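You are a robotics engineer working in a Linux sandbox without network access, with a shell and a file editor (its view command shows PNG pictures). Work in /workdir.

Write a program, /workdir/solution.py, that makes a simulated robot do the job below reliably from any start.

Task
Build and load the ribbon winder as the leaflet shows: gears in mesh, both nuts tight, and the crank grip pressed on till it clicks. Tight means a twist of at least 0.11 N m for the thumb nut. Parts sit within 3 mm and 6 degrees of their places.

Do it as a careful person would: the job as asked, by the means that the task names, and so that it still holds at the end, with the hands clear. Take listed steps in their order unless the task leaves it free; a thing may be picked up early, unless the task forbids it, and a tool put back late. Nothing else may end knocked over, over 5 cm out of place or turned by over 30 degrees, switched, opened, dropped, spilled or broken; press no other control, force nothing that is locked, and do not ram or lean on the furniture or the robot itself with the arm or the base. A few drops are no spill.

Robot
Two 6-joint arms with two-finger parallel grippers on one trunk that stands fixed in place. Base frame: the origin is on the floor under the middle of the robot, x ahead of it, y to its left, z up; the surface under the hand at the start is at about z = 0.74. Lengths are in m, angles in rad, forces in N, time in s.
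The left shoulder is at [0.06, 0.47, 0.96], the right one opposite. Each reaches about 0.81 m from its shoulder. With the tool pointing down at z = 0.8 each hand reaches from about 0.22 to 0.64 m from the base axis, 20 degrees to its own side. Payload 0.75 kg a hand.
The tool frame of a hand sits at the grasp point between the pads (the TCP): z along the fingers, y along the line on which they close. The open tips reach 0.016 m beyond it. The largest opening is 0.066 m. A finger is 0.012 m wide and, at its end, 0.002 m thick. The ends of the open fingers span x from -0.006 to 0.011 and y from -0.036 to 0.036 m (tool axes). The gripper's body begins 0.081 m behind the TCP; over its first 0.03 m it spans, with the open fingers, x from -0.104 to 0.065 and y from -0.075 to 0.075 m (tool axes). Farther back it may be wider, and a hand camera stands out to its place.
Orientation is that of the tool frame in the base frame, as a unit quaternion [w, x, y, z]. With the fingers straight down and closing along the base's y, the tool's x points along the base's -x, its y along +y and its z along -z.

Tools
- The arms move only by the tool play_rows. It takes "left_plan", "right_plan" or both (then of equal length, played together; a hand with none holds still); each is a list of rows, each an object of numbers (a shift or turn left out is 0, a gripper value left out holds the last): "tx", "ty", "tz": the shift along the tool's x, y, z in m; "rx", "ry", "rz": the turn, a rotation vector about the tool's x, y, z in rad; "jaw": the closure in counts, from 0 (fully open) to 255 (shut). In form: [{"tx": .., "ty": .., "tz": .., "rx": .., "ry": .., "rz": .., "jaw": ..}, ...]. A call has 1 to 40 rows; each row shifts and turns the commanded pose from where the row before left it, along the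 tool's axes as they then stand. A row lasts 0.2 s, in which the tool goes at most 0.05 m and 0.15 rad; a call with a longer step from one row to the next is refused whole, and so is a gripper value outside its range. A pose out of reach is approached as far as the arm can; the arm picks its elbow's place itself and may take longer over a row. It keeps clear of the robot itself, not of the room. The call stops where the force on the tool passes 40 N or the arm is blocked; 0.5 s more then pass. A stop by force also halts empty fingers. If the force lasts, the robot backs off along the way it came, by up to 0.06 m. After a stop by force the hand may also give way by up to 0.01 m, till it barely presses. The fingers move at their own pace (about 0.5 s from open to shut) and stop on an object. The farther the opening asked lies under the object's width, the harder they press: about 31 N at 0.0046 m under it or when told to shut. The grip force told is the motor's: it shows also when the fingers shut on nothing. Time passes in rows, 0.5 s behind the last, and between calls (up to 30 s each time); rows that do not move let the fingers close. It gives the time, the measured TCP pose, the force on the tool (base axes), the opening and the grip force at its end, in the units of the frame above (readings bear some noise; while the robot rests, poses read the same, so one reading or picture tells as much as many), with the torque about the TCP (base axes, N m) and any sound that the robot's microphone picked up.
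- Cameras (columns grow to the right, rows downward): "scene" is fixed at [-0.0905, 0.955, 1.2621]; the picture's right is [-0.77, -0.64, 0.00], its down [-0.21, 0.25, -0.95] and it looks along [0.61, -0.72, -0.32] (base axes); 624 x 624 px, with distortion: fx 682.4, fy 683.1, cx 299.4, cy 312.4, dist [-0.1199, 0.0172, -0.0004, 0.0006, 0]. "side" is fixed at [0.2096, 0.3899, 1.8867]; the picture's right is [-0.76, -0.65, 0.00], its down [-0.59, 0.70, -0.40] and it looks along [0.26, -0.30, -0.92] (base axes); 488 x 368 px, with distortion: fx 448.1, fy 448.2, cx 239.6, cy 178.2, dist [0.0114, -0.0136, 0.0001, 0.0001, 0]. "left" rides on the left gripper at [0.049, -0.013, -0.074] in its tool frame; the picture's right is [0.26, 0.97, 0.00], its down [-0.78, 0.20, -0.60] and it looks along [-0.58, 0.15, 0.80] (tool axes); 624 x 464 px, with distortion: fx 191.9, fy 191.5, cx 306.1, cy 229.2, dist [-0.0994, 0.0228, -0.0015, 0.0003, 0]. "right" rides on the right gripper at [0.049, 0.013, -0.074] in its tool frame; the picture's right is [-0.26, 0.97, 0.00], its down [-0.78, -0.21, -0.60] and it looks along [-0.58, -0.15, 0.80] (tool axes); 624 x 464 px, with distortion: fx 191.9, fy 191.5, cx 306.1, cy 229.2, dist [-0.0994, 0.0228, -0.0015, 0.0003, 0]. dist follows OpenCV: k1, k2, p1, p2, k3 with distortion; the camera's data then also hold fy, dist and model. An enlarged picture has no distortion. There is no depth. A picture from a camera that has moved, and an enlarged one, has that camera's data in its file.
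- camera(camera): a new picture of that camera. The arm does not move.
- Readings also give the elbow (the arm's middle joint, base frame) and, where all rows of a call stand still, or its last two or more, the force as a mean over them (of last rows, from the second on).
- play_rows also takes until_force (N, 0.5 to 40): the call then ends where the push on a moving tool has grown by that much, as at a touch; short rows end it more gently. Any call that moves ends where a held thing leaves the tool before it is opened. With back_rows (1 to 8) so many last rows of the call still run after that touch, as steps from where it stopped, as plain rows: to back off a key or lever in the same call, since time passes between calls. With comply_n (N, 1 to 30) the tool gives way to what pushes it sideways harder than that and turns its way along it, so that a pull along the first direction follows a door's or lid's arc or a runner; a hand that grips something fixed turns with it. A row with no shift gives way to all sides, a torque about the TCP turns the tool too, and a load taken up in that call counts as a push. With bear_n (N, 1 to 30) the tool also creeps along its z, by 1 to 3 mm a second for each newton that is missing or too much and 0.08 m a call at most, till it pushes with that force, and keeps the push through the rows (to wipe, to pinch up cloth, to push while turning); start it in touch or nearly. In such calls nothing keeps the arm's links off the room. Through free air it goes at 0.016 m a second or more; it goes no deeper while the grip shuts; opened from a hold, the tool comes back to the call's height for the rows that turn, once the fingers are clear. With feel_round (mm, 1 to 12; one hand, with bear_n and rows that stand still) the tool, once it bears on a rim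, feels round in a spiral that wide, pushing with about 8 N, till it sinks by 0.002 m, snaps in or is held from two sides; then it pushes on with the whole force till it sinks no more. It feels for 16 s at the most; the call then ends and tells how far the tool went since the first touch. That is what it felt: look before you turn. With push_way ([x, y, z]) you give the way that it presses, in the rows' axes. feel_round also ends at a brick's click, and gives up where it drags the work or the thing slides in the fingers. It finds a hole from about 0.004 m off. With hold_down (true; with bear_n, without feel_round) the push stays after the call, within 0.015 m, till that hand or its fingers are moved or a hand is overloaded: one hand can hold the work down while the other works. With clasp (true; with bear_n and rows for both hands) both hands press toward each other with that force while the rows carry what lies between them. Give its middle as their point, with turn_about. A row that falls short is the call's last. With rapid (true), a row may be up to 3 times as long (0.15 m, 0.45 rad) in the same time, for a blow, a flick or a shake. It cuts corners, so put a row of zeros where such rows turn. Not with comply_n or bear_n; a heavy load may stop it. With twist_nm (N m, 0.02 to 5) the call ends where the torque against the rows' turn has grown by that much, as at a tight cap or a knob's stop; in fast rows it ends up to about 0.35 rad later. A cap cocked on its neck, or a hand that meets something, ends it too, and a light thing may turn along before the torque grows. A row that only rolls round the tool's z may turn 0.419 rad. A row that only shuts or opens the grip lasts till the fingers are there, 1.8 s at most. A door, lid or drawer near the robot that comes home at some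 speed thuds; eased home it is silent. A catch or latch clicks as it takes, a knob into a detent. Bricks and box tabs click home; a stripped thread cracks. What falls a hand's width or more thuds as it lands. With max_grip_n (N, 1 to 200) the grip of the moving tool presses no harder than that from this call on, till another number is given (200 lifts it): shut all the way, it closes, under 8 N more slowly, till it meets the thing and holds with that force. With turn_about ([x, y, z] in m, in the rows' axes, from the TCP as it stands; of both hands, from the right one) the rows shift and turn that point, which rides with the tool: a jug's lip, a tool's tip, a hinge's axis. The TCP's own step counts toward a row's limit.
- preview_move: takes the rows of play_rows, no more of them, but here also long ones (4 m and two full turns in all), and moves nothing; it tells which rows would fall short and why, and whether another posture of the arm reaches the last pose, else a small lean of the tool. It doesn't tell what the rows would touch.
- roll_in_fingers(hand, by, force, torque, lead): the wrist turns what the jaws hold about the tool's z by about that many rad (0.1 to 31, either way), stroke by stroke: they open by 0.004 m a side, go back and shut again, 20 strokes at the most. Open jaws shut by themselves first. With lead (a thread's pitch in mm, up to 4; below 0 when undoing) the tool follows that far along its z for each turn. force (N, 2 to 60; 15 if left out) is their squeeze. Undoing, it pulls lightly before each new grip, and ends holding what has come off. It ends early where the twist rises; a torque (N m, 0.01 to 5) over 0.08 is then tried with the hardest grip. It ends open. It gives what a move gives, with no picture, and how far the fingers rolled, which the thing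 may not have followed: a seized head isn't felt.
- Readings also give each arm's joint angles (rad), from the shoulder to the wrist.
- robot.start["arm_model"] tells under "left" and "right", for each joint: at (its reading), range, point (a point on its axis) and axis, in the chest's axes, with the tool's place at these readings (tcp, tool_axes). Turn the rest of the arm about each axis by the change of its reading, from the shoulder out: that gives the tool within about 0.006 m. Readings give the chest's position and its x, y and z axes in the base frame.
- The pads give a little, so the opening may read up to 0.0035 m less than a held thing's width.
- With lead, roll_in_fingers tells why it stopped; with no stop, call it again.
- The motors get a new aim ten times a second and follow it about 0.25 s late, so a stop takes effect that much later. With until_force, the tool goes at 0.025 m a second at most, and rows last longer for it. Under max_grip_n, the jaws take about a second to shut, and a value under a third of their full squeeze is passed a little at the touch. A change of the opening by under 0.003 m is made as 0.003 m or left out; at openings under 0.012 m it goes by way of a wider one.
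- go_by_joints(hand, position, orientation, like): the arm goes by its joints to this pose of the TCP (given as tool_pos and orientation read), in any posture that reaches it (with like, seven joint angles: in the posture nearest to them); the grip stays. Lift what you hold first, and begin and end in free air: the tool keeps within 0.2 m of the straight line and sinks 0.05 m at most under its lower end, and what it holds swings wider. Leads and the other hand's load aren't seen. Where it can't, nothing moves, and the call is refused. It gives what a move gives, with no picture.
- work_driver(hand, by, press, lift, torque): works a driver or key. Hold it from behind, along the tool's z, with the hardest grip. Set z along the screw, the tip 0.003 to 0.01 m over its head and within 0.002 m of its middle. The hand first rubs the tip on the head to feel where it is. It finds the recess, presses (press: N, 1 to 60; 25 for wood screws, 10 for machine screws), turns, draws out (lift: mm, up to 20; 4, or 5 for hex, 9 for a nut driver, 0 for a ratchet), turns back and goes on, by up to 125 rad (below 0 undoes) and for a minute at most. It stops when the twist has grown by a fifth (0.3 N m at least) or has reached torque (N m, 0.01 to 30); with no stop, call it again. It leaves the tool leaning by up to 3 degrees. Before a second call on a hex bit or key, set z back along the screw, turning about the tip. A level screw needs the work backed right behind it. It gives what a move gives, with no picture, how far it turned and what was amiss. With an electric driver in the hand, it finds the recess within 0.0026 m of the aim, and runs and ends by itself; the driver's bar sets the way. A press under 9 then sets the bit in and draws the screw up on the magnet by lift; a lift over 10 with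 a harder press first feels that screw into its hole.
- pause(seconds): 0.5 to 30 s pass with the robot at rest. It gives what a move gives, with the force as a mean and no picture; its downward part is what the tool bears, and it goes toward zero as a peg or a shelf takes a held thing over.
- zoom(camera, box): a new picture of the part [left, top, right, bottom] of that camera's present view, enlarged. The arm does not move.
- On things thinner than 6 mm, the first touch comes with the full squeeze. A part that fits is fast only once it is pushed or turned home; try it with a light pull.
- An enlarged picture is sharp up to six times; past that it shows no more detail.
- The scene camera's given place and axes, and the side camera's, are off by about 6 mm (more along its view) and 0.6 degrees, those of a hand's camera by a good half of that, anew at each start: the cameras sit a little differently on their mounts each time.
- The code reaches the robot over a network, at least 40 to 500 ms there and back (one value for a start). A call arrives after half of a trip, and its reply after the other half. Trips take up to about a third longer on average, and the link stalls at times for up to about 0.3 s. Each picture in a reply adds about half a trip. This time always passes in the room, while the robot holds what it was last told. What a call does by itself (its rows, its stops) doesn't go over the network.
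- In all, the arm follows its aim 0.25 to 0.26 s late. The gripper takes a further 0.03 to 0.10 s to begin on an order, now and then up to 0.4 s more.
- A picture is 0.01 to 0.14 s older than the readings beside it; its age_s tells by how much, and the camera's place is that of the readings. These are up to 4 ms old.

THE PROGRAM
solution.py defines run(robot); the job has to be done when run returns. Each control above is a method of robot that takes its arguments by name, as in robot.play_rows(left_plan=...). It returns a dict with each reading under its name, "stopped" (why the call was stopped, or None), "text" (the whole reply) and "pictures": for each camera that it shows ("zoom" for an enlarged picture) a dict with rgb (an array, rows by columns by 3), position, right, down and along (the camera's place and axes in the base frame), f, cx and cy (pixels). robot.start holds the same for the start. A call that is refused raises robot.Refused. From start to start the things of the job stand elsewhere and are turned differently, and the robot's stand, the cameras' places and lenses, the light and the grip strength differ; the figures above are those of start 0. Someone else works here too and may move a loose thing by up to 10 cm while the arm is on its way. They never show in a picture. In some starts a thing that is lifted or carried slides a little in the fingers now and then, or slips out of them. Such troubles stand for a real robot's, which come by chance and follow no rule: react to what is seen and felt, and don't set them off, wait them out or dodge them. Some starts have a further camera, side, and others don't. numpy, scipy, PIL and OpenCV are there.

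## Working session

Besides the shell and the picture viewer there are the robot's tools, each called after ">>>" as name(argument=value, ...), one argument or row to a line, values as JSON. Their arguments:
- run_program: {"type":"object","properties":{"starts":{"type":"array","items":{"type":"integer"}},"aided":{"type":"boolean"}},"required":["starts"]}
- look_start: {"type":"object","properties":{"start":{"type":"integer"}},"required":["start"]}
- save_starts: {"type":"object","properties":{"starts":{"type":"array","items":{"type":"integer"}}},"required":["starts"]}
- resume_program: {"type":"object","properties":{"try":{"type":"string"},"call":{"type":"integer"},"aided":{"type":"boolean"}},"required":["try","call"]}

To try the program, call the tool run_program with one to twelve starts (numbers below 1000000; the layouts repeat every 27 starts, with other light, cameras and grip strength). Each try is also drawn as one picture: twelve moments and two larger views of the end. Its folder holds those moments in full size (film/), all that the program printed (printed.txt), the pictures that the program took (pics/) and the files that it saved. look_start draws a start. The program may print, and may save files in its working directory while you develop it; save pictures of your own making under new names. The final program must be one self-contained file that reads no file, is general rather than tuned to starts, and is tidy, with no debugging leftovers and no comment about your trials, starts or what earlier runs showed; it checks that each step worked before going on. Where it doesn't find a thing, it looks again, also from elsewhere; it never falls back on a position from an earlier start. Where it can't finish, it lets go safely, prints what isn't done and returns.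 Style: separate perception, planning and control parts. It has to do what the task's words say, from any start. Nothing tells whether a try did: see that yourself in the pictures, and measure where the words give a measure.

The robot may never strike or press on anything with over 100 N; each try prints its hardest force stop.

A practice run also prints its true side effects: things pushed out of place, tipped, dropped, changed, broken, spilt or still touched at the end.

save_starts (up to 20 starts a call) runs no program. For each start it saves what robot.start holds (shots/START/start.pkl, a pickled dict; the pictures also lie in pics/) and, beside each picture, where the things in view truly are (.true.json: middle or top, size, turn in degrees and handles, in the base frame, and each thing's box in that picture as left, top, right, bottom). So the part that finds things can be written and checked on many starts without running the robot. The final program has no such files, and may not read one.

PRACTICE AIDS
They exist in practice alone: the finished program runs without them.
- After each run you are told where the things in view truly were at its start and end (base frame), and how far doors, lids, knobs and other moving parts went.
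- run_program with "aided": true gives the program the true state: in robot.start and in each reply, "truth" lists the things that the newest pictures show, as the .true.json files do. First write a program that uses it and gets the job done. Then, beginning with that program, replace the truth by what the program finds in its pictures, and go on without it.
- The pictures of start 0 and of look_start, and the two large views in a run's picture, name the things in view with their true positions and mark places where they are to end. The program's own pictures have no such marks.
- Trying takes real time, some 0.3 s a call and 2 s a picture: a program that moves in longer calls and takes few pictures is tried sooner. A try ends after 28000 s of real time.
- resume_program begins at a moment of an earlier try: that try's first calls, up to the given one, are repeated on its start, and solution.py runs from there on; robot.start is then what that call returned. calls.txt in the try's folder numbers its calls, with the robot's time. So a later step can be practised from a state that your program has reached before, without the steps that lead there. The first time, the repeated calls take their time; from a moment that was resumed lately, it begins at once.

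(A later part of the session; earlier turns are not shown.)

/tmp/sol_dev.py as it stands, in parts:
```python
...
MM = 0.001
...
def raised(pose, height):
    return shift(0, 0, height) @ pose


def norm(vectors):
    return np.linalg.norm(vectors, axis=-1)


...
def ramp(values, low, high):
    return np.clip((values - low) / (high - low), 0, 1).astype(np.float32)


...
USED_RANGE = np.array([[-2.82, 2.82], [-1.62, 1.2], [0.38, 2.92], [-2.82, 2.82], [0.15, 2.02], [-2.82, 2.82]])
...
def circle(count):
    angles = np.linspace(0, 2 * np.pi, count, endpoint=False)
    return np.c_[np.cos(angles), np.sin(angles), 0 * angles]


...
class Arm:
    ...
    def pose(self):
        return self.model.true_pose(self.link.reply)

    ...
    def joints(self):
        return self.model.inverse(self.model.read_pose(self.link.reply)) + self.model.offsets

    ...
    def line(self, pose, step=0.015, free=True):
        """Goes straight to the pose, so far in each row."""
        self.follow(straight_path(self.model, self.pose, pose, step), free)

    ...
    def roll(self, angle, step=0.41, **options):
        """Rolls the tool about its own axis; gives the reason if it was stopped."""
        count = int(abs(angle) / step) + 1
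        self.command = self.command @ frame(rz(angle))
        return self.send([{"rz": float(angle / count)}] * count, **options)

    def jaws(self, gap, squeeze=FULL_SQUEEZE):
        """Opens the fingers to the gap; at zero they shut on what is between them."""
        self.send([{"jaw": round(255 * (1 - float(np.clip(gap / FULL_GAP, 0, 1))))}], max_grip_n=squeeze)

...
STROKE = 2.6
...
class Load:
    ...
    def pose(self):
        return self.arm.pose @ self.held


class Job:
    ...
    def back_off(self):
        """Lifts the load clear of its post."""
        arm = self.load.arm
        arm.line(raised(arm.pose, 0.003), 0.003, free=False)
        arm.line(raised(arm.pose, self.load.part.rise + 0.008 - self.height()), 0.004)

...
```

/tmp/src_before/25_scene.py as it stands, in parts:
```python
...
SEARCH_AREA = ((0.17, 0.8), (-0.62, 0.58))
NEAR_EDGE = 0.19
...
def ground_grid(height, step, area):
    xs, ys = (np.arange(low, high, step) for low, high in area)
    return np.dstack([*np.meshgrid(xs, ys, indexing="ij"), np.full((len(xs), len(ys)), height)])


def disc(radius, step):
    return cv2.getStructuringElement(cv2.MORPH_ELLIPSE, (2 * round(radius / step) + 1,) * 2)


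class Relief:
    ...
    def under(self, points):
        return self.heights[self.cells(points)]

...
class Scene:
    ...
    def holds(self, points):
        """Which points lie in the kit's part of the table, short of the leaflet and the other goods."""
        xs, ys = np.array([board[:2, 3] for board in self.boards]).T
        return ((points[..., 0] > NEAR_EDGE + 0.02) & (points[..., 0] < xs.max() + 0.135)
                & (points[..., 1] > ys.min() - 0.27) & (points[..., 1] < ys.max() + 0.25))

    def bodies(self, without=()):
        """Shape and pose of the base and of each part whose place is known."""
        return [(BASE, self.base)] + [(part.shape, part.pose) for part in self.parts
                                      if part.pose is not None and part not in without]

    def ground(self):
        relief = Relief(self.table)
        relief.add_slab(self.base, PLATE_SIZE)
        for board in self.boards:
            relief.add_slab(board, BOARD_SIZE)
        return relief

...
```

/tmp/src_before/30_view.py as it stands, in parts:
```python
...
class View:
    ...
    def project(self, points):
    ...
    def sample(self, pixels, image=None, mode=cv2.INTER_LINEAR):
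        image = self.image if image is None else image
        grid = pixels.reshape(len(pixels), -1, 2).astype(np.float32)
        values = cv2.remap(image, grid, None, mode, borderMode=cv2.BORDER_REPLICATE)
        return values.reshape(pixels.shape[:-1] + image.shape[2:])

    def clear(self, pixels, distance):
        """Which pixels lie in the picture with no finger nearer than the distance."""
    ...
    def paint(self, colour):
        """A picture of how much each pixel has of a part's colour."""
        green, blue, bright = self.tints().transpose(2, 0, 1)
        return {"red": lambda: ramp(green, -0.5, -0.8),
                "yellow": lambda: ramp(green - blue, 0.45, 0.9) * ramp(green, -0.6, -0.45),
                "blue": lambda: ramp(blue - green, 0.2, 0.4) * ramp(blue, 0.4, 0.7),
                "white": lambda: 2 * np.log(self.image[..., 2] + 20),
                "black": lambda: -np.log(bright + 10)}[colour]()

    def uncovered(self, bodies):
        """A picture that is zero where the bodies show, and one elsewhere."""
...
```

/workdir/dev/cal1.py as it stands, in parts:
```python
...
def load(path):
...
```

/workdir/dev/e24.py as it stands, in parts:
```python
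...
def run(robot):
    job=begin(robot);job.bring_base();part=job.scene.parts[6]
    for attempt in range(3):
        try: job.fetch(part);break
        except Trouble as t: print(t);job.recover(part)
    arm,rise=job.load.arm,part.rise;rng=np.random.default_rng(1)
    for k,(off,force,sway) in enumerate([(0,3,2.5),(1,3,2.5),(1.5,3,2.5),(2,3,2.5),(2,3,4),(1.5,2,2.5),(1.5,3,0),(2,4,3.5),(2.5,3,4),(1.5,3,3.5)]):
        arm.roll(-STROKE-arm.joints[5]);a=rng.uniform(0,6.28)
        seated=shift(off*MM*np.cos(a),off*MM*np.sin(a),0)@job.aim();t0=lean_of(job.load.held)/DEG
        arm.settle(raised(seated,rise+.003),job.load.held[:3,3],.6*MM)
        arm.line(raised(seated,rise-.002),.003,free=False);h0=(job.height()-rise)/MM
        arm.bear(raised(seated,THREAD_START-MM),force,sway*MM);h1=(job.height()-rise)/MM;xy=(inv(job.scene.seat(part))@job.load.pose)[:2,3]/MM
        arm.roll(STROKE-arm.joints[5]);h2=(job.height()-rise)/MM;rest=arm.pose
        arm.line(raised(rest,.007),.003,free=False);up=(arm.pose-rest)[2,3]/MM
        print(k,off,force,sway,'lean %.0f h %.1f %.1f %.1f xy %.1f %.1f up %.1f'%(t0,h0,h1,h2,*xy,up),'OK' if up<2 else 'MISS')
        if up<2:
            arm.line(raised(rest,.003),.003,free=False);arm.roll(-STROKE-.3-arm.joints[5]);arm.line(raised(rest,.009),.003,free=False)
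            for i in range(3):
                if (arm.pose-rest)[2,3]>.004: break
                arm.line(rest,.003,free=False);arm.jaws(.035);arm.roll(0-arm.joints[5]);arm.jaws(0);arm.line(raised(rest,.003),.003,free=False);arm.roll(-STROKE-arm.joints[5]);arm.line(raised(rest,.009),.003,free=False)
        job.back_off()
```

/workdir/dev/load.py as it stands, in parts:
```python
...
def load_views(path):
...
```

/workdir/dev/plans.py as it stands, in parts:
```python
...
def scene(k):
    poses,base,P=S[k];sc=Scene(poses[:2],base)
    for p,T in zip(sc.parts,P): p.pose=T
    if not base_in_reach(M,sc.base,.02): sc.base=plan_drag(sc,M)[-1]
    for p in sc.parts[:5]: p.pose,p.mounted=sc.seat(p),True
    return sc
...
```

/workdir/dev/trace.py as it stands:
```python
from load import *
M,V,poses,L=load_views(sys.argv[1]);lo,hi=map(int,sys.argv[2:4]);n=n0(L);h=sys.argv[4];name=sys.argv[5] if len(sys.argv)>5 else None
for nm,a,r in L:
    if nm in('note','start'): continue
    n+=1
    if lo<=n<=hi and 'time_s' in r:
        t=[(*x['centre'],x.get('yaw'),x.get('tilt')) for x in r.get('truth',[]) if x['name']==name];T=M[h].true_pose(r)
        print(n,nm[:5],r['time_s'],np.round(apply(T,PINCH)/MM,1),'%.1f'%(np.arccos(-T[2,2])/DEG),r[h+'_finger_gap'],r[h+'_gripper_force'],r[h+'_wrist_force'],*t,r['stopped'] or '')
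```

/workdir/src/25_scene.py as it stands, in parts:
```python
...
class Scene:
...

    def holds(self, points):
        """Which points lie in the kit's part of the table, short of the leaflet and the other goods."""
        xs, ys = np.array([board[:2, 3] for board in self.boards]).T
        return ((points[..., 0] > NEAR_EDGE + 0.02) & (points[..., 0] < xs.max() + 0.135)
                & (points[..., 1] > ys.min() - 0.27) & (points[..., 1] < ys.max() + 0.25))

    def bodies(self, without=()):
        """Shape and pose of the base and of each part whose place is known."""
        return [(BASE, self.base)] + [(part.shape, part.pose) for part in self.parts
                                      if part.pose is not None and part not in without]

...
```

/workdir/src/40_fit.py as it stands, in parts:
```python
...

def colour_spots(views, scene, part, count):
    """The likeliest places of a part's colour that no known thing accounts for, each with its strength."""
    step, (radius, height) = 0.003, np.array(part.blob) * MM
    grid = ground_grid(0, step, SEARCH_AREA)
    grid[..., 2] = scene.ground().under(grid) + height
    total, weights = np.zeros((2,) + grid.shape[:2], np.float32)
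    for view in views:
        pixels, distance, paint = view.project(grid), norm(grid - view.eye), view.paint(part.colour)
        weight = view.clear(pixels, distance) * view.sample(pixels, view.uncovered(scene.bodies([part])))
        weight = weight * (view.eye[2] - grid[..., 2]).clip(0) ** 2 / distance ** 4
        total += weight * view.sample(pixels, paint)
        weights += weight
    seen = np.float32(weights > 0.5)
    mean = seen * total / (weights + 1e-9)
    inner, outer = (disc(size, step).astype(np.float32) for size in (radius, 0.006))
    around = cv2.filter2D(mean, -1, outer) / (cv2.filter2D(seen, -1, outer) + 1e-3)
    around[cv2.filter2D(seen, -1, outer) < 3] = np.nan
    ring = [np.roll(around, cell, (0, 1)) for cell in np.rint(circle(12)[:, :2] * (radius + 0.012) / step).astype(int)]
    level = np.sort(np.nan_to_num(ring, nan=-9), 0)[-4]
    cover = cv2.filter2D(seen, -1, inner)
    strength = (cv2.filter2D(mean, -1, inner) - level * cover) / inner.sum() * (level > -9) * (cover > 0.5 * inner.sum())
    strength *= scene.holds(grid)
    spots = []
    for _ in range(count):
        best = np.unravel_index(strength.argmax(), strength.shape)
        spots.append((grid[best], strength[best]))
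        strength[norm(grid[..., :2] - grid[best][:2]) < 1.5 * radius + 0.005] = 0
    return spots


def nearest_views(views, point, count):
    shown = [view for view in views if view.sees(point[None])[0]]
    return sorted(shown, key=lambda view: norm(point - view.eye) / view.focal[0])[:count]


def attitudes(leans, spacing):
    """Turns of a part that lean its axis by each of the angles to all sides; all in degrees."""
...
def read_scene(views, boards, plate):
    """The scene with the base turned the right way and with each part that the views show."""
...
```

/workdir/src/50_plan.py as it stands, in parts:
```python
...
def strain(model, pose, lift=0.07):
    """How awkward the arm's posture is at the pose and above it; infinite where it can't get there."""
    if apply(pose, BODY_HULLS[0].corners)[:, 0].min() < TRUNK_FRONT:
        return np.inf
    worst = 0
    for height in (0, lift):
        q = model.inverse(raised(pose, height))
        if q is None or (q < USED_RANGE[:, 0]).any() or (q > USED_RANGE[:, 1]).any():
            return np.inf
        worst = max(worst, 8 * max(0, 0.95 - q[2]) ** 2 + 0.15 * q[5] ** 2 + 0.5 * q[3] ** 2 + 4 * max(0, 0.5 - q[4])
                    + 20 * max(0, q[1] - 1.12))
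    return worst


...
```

View /tmp/a.png

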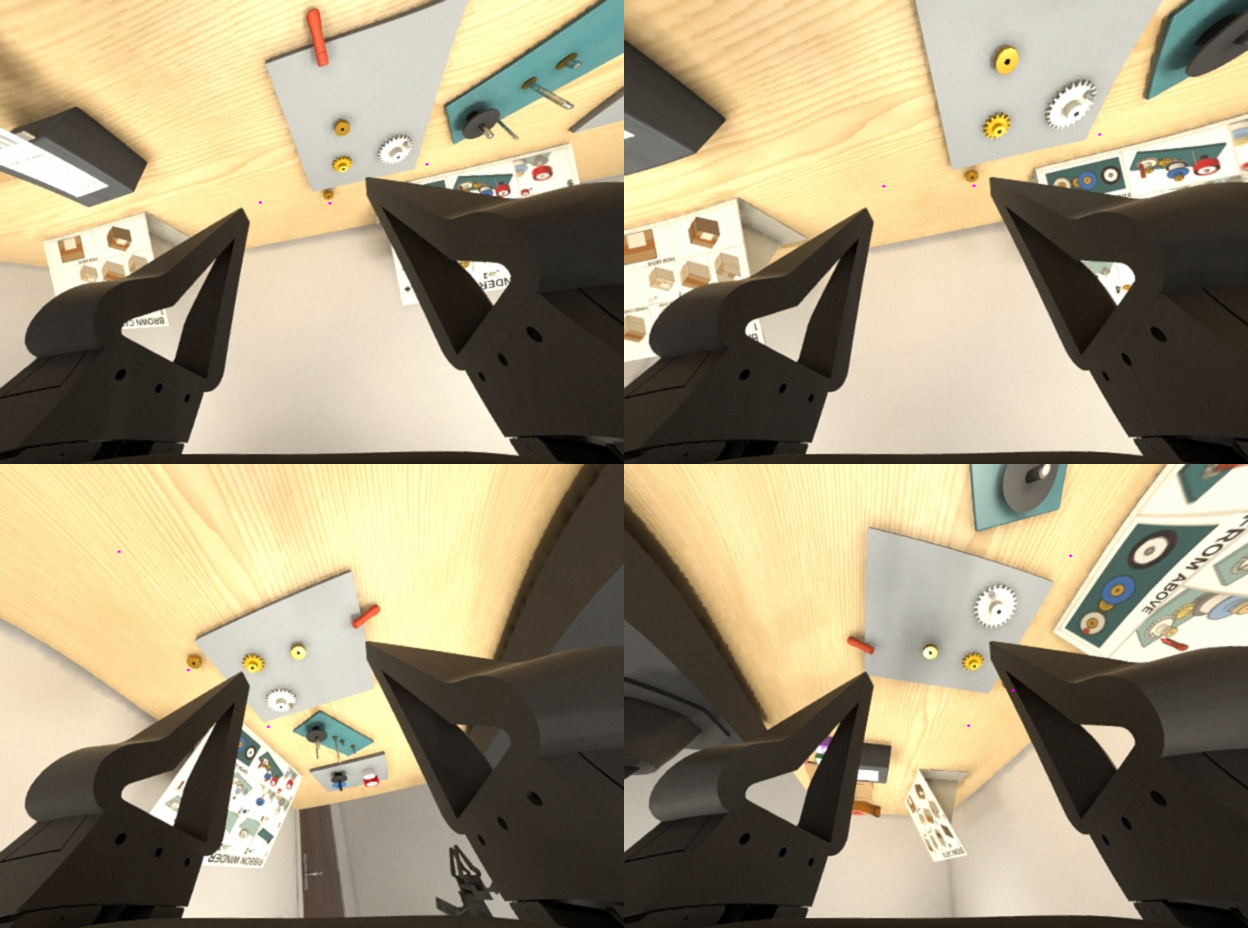

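```bash
cd /workdir; python dev/trace.py runs/036_start2 80 96 right 'thumb nut' | cut -c1-120; python - <<'E'
import pickle
L=[l for l in pickle.load(open('/workdir/runs/036_start2/log.pkl','rb')) if l[0] not in('note','start')]
for i in range(81,90): n,a,r=L[i];print(i+1,len(a.get('right_plan',[])),r['right_joint angles'],[l for l in r['text'].split('\n') if not l.startswith(('left_','right_','chest','time_s'))][:2])
E
```

```text
80 play_ 148.2 [440.  -52.4 784.8] 0.4 0.0237 32.3 [4.2, 4.7, 0.6] (0.437, -0.047, 0.792, -136.0, 0) (0.572, -0.249, 0.7
81 play_ 154.2 [438.9 -52.8 781. ] 0.4 0.0237 31.6 [3.6, 3.8, 10.1] (0.435, -0.048, 0.789, -137.0, 0) (0.572, -0.249, 0.
82 play_ 157.6 [435.6 -50.1 780.2] 0.4 0.0237 31.3 [1.3, 1.6, 5.9] (0.435, -0.048, 0.788, -74.0, 0) (0.572, -0.249, 0.76
83 play_ 159.5 [434.7 -51.9 780.6] 1.1 0.0237 32.2 [1.6, 1.9, -6.9] (0.434, -0.05, 0.788, -75.0, 0) (0.572, -0.249, 0.76
84 play_ 161.3 [434.8 -51.9 780.5] 0.9 0.0237 31.9 [-4.9, -4.8, -2.5] (0.434, -0.05, 0.788, -75.0, 0) (0.572, -0.249, 0.
85 play_ 164.7 [437.7 -53.5 781.2] 0.9 0.0237 31.9 [2.3, 1.7, -0.5] (0.435, -0.05, 0.789, -121.0, 0) (0.572, -0.249, 0.7
86 play_ 173.3 [423.2 -41.  788.7] 5.4 0.0237 32.3 [2.8, 3.8, -3.2] (0.42, -0.038, 0.796, -105.0, 5) (0.572, -0.249, 0.7
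87 play_ 177.2 [413.1 -38.4 784.1] 7.8 0.0237 32.4 [5.9, 6.6, -0.5] (0.41, -0.035, 0.791, -103.0, 7) (0.572, -0.249, 0.7
88 play_ 185.8 [411.9 -40.7 762.5] 7.4 0.0237 32.1 [2.1, 2.5, -3.6] (0.409, -0.037, 0.77, -103.0, 7) (0.572, -0.249, 0.7
89 play_ 186.8 [412.4 -40.2 763.8] 7.5 0.0347 0.1 [4.0, 4.6, -2.6] (0.41, -0.036, 0.757, -103.0, 0) (0.572, -0.249, 0.76
90 play_ 188.9 [410.3 -47.  768.8] 7.3 0.0347 0.1 [6.3, 9.8, -2.7] (0.41, -0.037, 0.757, -103.0, 0) (0.572, -0.249, 0.76
91 play_ 189.9 [408.6 -47.8 767.5] 7.4 0.0 24.5 [5.2, 7.4, -3.2] (0.41, -0.037, 0.757, -103.0, 0) (0.572, -0.249, 0.76, 
92 play_ 198.5 [393.8 -25.4 760.7] 12.1 0.0 25.2 [-1.3, -2.9, 0.0] (0.41, -0.037, 0.757, -103.0, 0) (0.572, -0.249, 0.76
93 play_ 207.1 [393.9 -31.7 753.5] 10.8 0.0 24.8 [5.9, 8.6, -2.1] (0.41, -0.037, 0.757, -103.0, 0) (0.572, -0.249, 0.76,
94 play_ 215.7 [403.  -31.8 772.5] 8.7 0.0 25.1 [-0.6, 0.4, -2.7] (0.413, -0.041, 0.757, -103.0, 0) (0.572, -0.249, 0.76
95 play_ 224.3 [409.8 -34.3 777.3] 7.7 0.0 24.6 [5.4, 7.5, -2.9] (0.413, -0.041, 0.757, -103.0, 0) (0.572, -0.249, 0.76,
96 play_ 231.2 [419.6 -39.6 785.5] 5.6 0.0 25.6 [-5.0, -6.9, -0.8] (0.413, -0.041, 0.757, -103.0, 0) (0.572, -0.249, 0.7
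82 13 [0.841, 0.927, 0.0, 0.958, 0.03, 1.23, 2.606] ["right joints allow a turn about the tool's z of: [0.349, -5.585]"]
83 7 [0.84, 0.927, 0.0, 0.958, 0.03, 1.241, 2.608] ["right joints allow a turn about the tool's z of: [0.349, -5.585]"]
84 6 [0.84, 0.927, 0.0, 0.96, 0.028, 1.239, 2.608] ["right joints allow a turn about the tool's z of: [0.349, -5.585]"]
85 14 [0.841, 0.925, 0.0, 0.958, 0.024, 1.239, -2.882] ["right joints allow a turn about the tool's z of: [5.934, -0.175]"]
86 40 [0.908, 0.902, 0.0, 0.983, -0.068, 1.229, -3.061] ["right joints allow a turn about the tool's z of: [6.109, 0.0]"]
87 17 [0.941, 0.887, 0.0, 1.033, -0.112, 1.192, -3.06] ["right joints allow a turn about the tool's z of: [6.109, 0.0]"]
88 40 [0.937, 0.93, 0.0, 1.021, -0.105, 1.182, -3.054] ["right joints allow a turn about the tool's z of: [6.109, 0.0]"]
89 1 [0.937, 0.929, 0.0, 1.021, -0.106, 1.182, -3.058] ["right joints allow a turn about the tool's z of: [6.109, 0.0]"]
90 8 [0.932, 0.918, 0.0, 1.023, -0.105, 1.185, -0.023] ["right joints allow a turn about the tool's z of: [2.967, -2.967]"]
```

```bash
cd /workdir; python - <<'E'
p='src/50_plan.py';s=open(p).read()
s=s.replace("if q is None or (q < USED_RANGE[:, 0]).any() or (q > USED_RANGE[:, 1]).any():","if q is None or (abs(q - model.offsets - USED_RANGE.mean(1)) > np.ptp(USED_RANGE, axis=1) / 2).any():")
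open(p,'w').write(s)
p='src/25_scene.py';s=open(p).read()
a=s.index('    def holds(');b=s.index('    def bodies(')
s=s[:a]+'''    def holds(self, points, beyond=0.135):
        """Which points lie in the kit's part of the table, at most so far beyond the boards' middles."""
        xs, ys = np.array([board[:2, 3] for board in self.boards]).T
        return ((points[..., 0] > NEAR_EDGE + 0.02) & (points[..., 0] < xs.max() + beyond)
                & (points[..., 1] > ys.min() - 0.27) & (points[..., 1] < ys.max() + 0.25))

'''+s[b:]
open(p,'w').write(s)
p='src/30_view.py';s=open(p).read()
s=s.replace('''        """A picture of how much each pixel has of a part's colour."""''','''        """A picture of how much each pixel has of a colour."""''')
s=s.replace('''                "white": lambda''','''                "wood": lambda: ramp(blue, -0.15, -0.25),
                "white": lambda''')
open(p,'w').write(s)
p='src/40_fit.py';s=open(p).read()
a=s.index('def colour_spots(');b=s.index('def nearest_views(')
s=s[:a]+'''def colour_spots(views, scene, part, count):
    """The likeliest places of a part's colour that no known thing accounts for, each with its strength.

    Beyond the boards only places amid bare wood count, so that the leaflet's drawings do not.
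    """
    step, (radius, height) = 0.003, np.array(part.blob) * MM
    grid = ground_grid(0, step, SEARCH_AREA)
    grid[..., 2] = scene.ground().under(grid) + height
    total, wood, weights = np.zeros((3,) + grid.shape[:2], np.float32)
    for view in views:
        pixels, distance = view.project(grid), norm(grid - view.eye)
        weight = view.clear(pixels, distance) * view.sample(pixels, view.uncovered(scene.bodies([part])))
        weight = weight * (view.eye[2] - grid[..., 2]).clip(0) ** 2 / distance ** 4
        total += weight * view.sample(pixels, view.paint(part.colour))
        wood += weight * view.sample(pixels, view.paint("wood"))
        weights += weight
    seen = np.float32(weights > 0.5)
    mean = seen * total / (weights + 1e-9)
    inner, outer, wide = (disc(size, step).astype(np.float32) for size in (radius, 0.006, radius + 0.035))
    around = cv2.filter2D(mean, -1, outer) / (cv2.filter2D(seen, -1, outer) + 1e-3)
    around[cv2.filter2D(seen, -1, outer) < 3] = np.nan
    ring = [np.roll(around, cell, (0, 1)) for cell in np.rint(circle(12)[:, :2] * (radius + 0.012) / step).astype(int)]
    level = np.sort(np.nan_to_num(ring, nan=-9), 0)[-4]
    cover = cv2.filter2D(seen, -1, inner)
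    strength = (cv2.filter2D(mean, -1, inner) - level * cover) / inner.sum() * (level > -9) * (cover > 0.5 * inner.sum())
    amid_wood = cv2.filter2D(wood / (weights + 1e-9), -1, wide) > 0.5 * wide.sum()
    strength *= scene.holds(grid) | scene.holds(grid, 0.25) & amid_wood
    spots = []
    for _ in range(count):
        best = np.unravel_index(strength.argmax(), strength.shape)
        spots.append((grid[best], strength[best]))
        strength[norm(grid[..., :2] - grid[best][:2]) < 1.5 * radius + 0.005] = 0
    return spots


'''+s[b:]
open(p,'w').write(s)
p='dev/e24.py';s=open(p).read()
a=s.index('        if up<2:\n');b=s.index('        job.back_off()')
s=s[:a]+'''        if up<2:
            z=rest[2,3];to=lambda h: arm.line(raised(arm.pose,z+h-arm.pose[2,3]),.003,free=False)
            to(.003);arm.roll(-STROKE-.15-arm.joints[5]);to(.009)
            for i in range(3):
                if arm.pose[2,3]-z>.004: break
                to(0);arm.jaws(.035);arm.roll(0-arm.joints[5]);arm.jaws(0);to(.003);arm.roll(-STROKE-arm.joints[5]);to(.009)
'''+s[b:]
open(p,'w').write(s)
E
cat > dev/t.py <<'E'
from surv import *
for path in ['runs/036_start6','runs/036_start2','runs/035_start7','runs/035_start4']:
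    M,V,poses,L=load_views(path);V=[v for v in V if v.kind=='camera'][:12];sc=read_scene(V,poses[:2],poses[2]);print(path,[None if p.pose is None else tuple(np.int32(p.centre/MM).tolist()) for p in sc.parts[5:8]])
    for p in sc.parts[1:9]:
        print('  ',p.name,[(np.int32(s[:2]/MM).tolist(),round(float(w),2)) for s,w in colour_spots(V,sc,p,3)])
E
python dev/t.py; sh dev/build.sh e24
```

```text
runs/036_start6 [(712, -330, 746), (531, -282, 760), (415, -297, 757)]
   small gear [([611, -289], 0.78), ([596, -262], 0.09), ([596, -316], 0.07)]
   geared spindle [([587, 232], 0.56), ([557, -88], 0.22), ([557, -40], 0.17)]
   empty core [([491, 265], 0.61), ([716, 190], 0.44), ([725, -190], 0.31)]
   top flange [([614, 346], 0.91), ([632, 304], 0.11), ([656, 364], 0.08)]
   spindle nut [([713, -331], 0.86), ([695, -319], 0.15), ([731, -319], 0.09)]
   crank nut [([533, -283], 0.52), ([521, -265], 0.07), ([521, -301], 0.03)]
   crank grip [([404, -298], 0.55), ([428, -298], 0.47), ([788, 223], 0.04)]
   supply roll [([491, 346], 0.34), ([464, 307], 0.18), ([515, 304], 0.1)]
runs/036_start2 [(568, -256, 757), (532, -417, 743), (688, -110, 751)]
   small gear [([545, -313], 0.69), ([560, -340], 0.08), ([560, -286], 0.04)]
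   geared spindle [([665, 232], 0.6), ([515, 31], 0.37), ([533, 85], 0.31)]
   empty core [([584, 256], 0.7), ([773, 211], 0.37), ([758, -166], 0.24)]
   top flange [([629, 331], 0.94), ([647, 373], 0.11), ([590, 355], 0.09)]
   spindle nut [([569, -256], 0.76), ([557, -238], 0.06), ([581, -238], 0.06)]
   crank nut [([533, -415], 0.73), ([545, -433], 0.09), ([521, -397], 0.07)]
   crank grip [([692, -97], 0.63), ([692, -121], 0.47), ([677, -139], 0.06)]
   supply roll [([545, 340], 0.31), ([530, 295], 0.17), ([590, 325], 0.09)]
runs/035_start7 [(506, -232, 762), (681, -195, 759), (389, -239, 747)]
   small gear [([521, -304], 0.63), ([530, -274], 0.05), ([527, -334], 0.05)]
   geared spindle [([581, 235], 0.59), ([557, 112], 0.24), ([755, 256], 0.16)]
   empty core [([212, 502], 0.7), ([497, 235], 0.61), ([797, 238], 0.56)]
   top flange [([623, 337], 0.93), ([641, 379], 0.11), ([641, 295], 0.08)]
   spindle nut [([506, -232], 0.63), ([500, -211], 0.06), ([524, -220], 0.04)]
   crank nut [([686, -196], 0.36), ([668, -208], 0.06), ([692, -217], 0.04)]
   crank grip [([389, -247], 0.49), ([389, -223], 0.41), ([386, -271], 0.08)]
   supply roll [([548, 340], 0.35), ([533, 295], 0.18), ([596, 340], 0.1)]
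runs/035_start4 [(492, -188, 759), (554, -115, 759), (636, -70, 744)]
   small gear [([557, -268], 0.77), ([542, -241], 0.07), ([542, -295], 0.06)]
   geared spindle [([557, 238], 0.56), ([611, 109], 0.28), ([587, 7], 0.26)]
   empty core [([491, 244], 0.82), ([710, 214], 0.41), ([212, 523], 0.38)]
   top flange [([614, 349], 0.93), ([596, 391], 0.11), ([572, 331], 0.09)]
   spindle nut [([494, -187], 0.76), ([482, -205], 0.08), ([506, -205], 0.06)]
   crank nut [([557, -115], 0.69), ([569, -97], 0.22), ([539, -127], 0.08)]
   crank grip [([641, -61], 0.54), ([626, -79], 0.47), ([656, -43], 0.11)]
   supply roll [([530, 343], 0.33), ([515, 298], 0.16), ([545, 388], 0.09)]
```

>>> run_program(
  starts=[6,2],
  aided=true,
)

```text
start 6: the program ran to its end; ended at 557 s after 238 calls; force stops 0; side effects: winder nut1 is still touched; picture: runs/037_start6/film.png
truly, at the start (base frame, m): winder base middle [0.546, 0.012, 0.783], turned 118.0 degrees; large gear middle [0.613, -0.189, 0.766], turned 132.0 degrees; small gear middle [0.617, -0.29, 0.763], turned -167.0 degrees; geared spindle middle [0.597, 0.23, 0.785], turned 20.0 degrees; empty core middle [0.495, 0.265, 0.766], turned -17.0 degrees; top flange middle [0.62, 0.345, 0.76], turned -90.0 degrees; supply roll middle [0.495, 0.345, 0.766], turned -90.0 degrees; thumb nut middle [0.716, -0.331, 0.747], turned 29.0 degrees; thumb nut middle [0.536, -0.283, 0.76], turned 63.0 degrees; crank grip middle [0.419, -0.297, 0.758], turned 162.0 degrees; spool board middle [0.555, 0.29, 0.747], turned -90.0 degrees; gear board middle [0.555, -0.25, 0.747], turned -90.0 degrees
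truly, at the end (base frame, m): winder base middle [0.304, -0.054, 0.783], turned 130.0 degrees; large gear middle [0.613, -0.189, 0.766], turned 132.0 degrees; small gear middle [0.617, -0.29, 0.763], turned -167.0 degrees; geared spindle middle [0.597, 0.23, 0.785], turned 20.0 degrees; empty core middle [0.495, 0.265, 0.766], turned -17.0 degrees; top flange middle [0.62, 0.345, 0.76], turned -90.0 degrees; supply roll middle [0.495, 0.345, 0.766], turned -90.0 degrees; thumb nut middle [0.716, -0.331, 0.747], turned 29.0 degrees; thumb nut middle [0.259, 0.0, 0.801], turned -91.0 degrees; crank grip middle [0.419, -0.297, 0.758], turned 162.0 degrees; gear board middle [0.555, -0.25, 0.747], turned -90.0 degrees; spool board middle [0.555, 0.29, 0.747], turned -90.0 degrees
0 0 3 2.5 lean 177 h -0.6 -6.1 -6.8 xy -0.4 0.3 up 0.2 OK
1 1 3 2.5 lean 176 h 0.3 -6.8 -7.3 xy 0.1 1.0 up 1.4 OK
2 1.5 3 2.5 lean 176 h -1.6 -5.8 -6.6 xy 0.1 -0.3 up 1.8 OK
3 2 3 2.5 lean 176 h -1.0 -2.2 -2.1 xy -2.1 -3.4 up 6.7 MISS
4 2 3 4 lean 178 h -2.3 -6.7 -7.3 xy 0.5 0.2 up 0.3 OK
5 1.5 2 2.5 lean 177 h -3.2 -6.0 -6.5 xy 0.5 0.5 up 0.9 OK
6 1.5 3 0 lean 177 h -2.6 -4.7 -6.4 xy -0.0 0.8 up 0.2 OK
7 2 4 3.5 lean 177 h -2.6 -6.0 -7.0 xy 0.7 0.8 up 0.1 OK
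8 2.5 3 4 lean 177 h -1.6 -6.2 -6.8 xy 0.5 1.4 up 0.0 OK
9 1.5 3 3.5 lean 177 h -2.9 -6.2 -7.4 xy 0.4 -0.1 up 0.4 OK

start 2: the program ran to its end; ended at 471 s after 244 calls; force stops 0; side effects: winder nut0 is still touched; picture: runs/037_start2/film.png
truly, at the start (base frame, m): winder base middle [0.622, 0.029, 0.783], turned -21.0 degrees; large gear middle [0.665, -0.245, 0.766], turned 9.0 degrees; small gear middle [0.551, -0.308, 0.763], turned 156.0 degrees; geared spindle middle [0.67, 0.24, 0.785], turned -90.0 degrees; empty core middle [0.58, 0.264, 0.766], turned -107.0 degrees; top flange middle [0.626, 0.34, 0.76], turned -21.0 degrees; supply roll middle [0.545, 0.345, 0.766], turned -90.0 degrees; thumb nut middle [0.537, -0.41, 0.747], turned 39.0 degrees; thumb nut middle [0.572, -0.249, 0.76], turned -61.0 degrees; crank grip middle [0.689, -0.101, 0.754], turned 97.0 degrees; spool board middle [0.605, 0.29, 0.747], turned -90.0 degrees; gear board middle [0.604, -0.242, 0.747], turned -85.0 degrees
truly, at the end (base frame, m): winder base middle [0.358, -0.047, 0.783], turned -18.0 degrees; large gear middle [0.665, -0.245, 0.766], turned 9.0 degrees; small gear middle [0.551, -0.308, 0.763], turned 156.0 degrees; geared spindle middle [0.67, 0.24, 0.785], turned -90.0 degrees; empty core middle [0.58, 0.264, 0.766], turned -107.0 degrees; top flange middle [0.626, 0.34, 0.76], turned -21.0 degrees; supply roll middle [0.545, 0.345, 0.766], turned -90.0 degrees; thumb nut middle [0.425, -0.07, 0.799], turned -132.0 degrees; thumb nut middle [0.572, -0.249, 0.76], turned -61.0 degrees; crank grip middle [0.689, -0.101, 0.754], turned 97.0 degrees; gear board middle [0.604, -0.242, 0.747], turned -85.0 degrees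; spool board middle [0.605, 0.29, 0.747], turned -90.0 degrees; winder leaflet middle [0.87, 0.02, 0.873], turned -90.0 degrees
0 0 3 2.5 lean 178 h 0.8 -5.4 -6.4 xy -1.0 -0.0 up 1.9 OK
1 1 3 2.5 lean 176 h -0.9 -2.0 -6.4 xy 4.1 0.8 up 0.7 OK
2 1.5 3 2.5 lean 176 h 0.2 -3.0 -7.4 xy 2.9 3.1 up 5.1 MISS
3 2 3 2.5 lean 177 h -1.4 -5.6 -6.6 xy -0.0 -0.0 up 0.4 OK
4 2 3 4 lean 177 h -1.2 -6.0 -6.8 xy -0.7 -0.2 up 0.6 OK
5 1.5 2 2.5 lean 176 h -2.1 -5.6 -6.2 xy -1.1 -0.3 up 0.0 OK
6 1.5 3 0 lean 176 h -0.4 -2.3 -5.8 xy 0.3 0.2 up 1.8 OK
7 2 4 3.5 lean 176 h 1.5 -1.7 -1.9 xy -0.9 1.9 up 9.8 MISS
8 2.5 3 4 lean 175 h -1.5 -5.6 -6.0 xy -1.2 -0.8 up 2.5 MISS
9 1.5 3 3.5 lean 175 h -2.1 -5.5 -6.2 xy 0.1 0.2 up 0.4 OK
```

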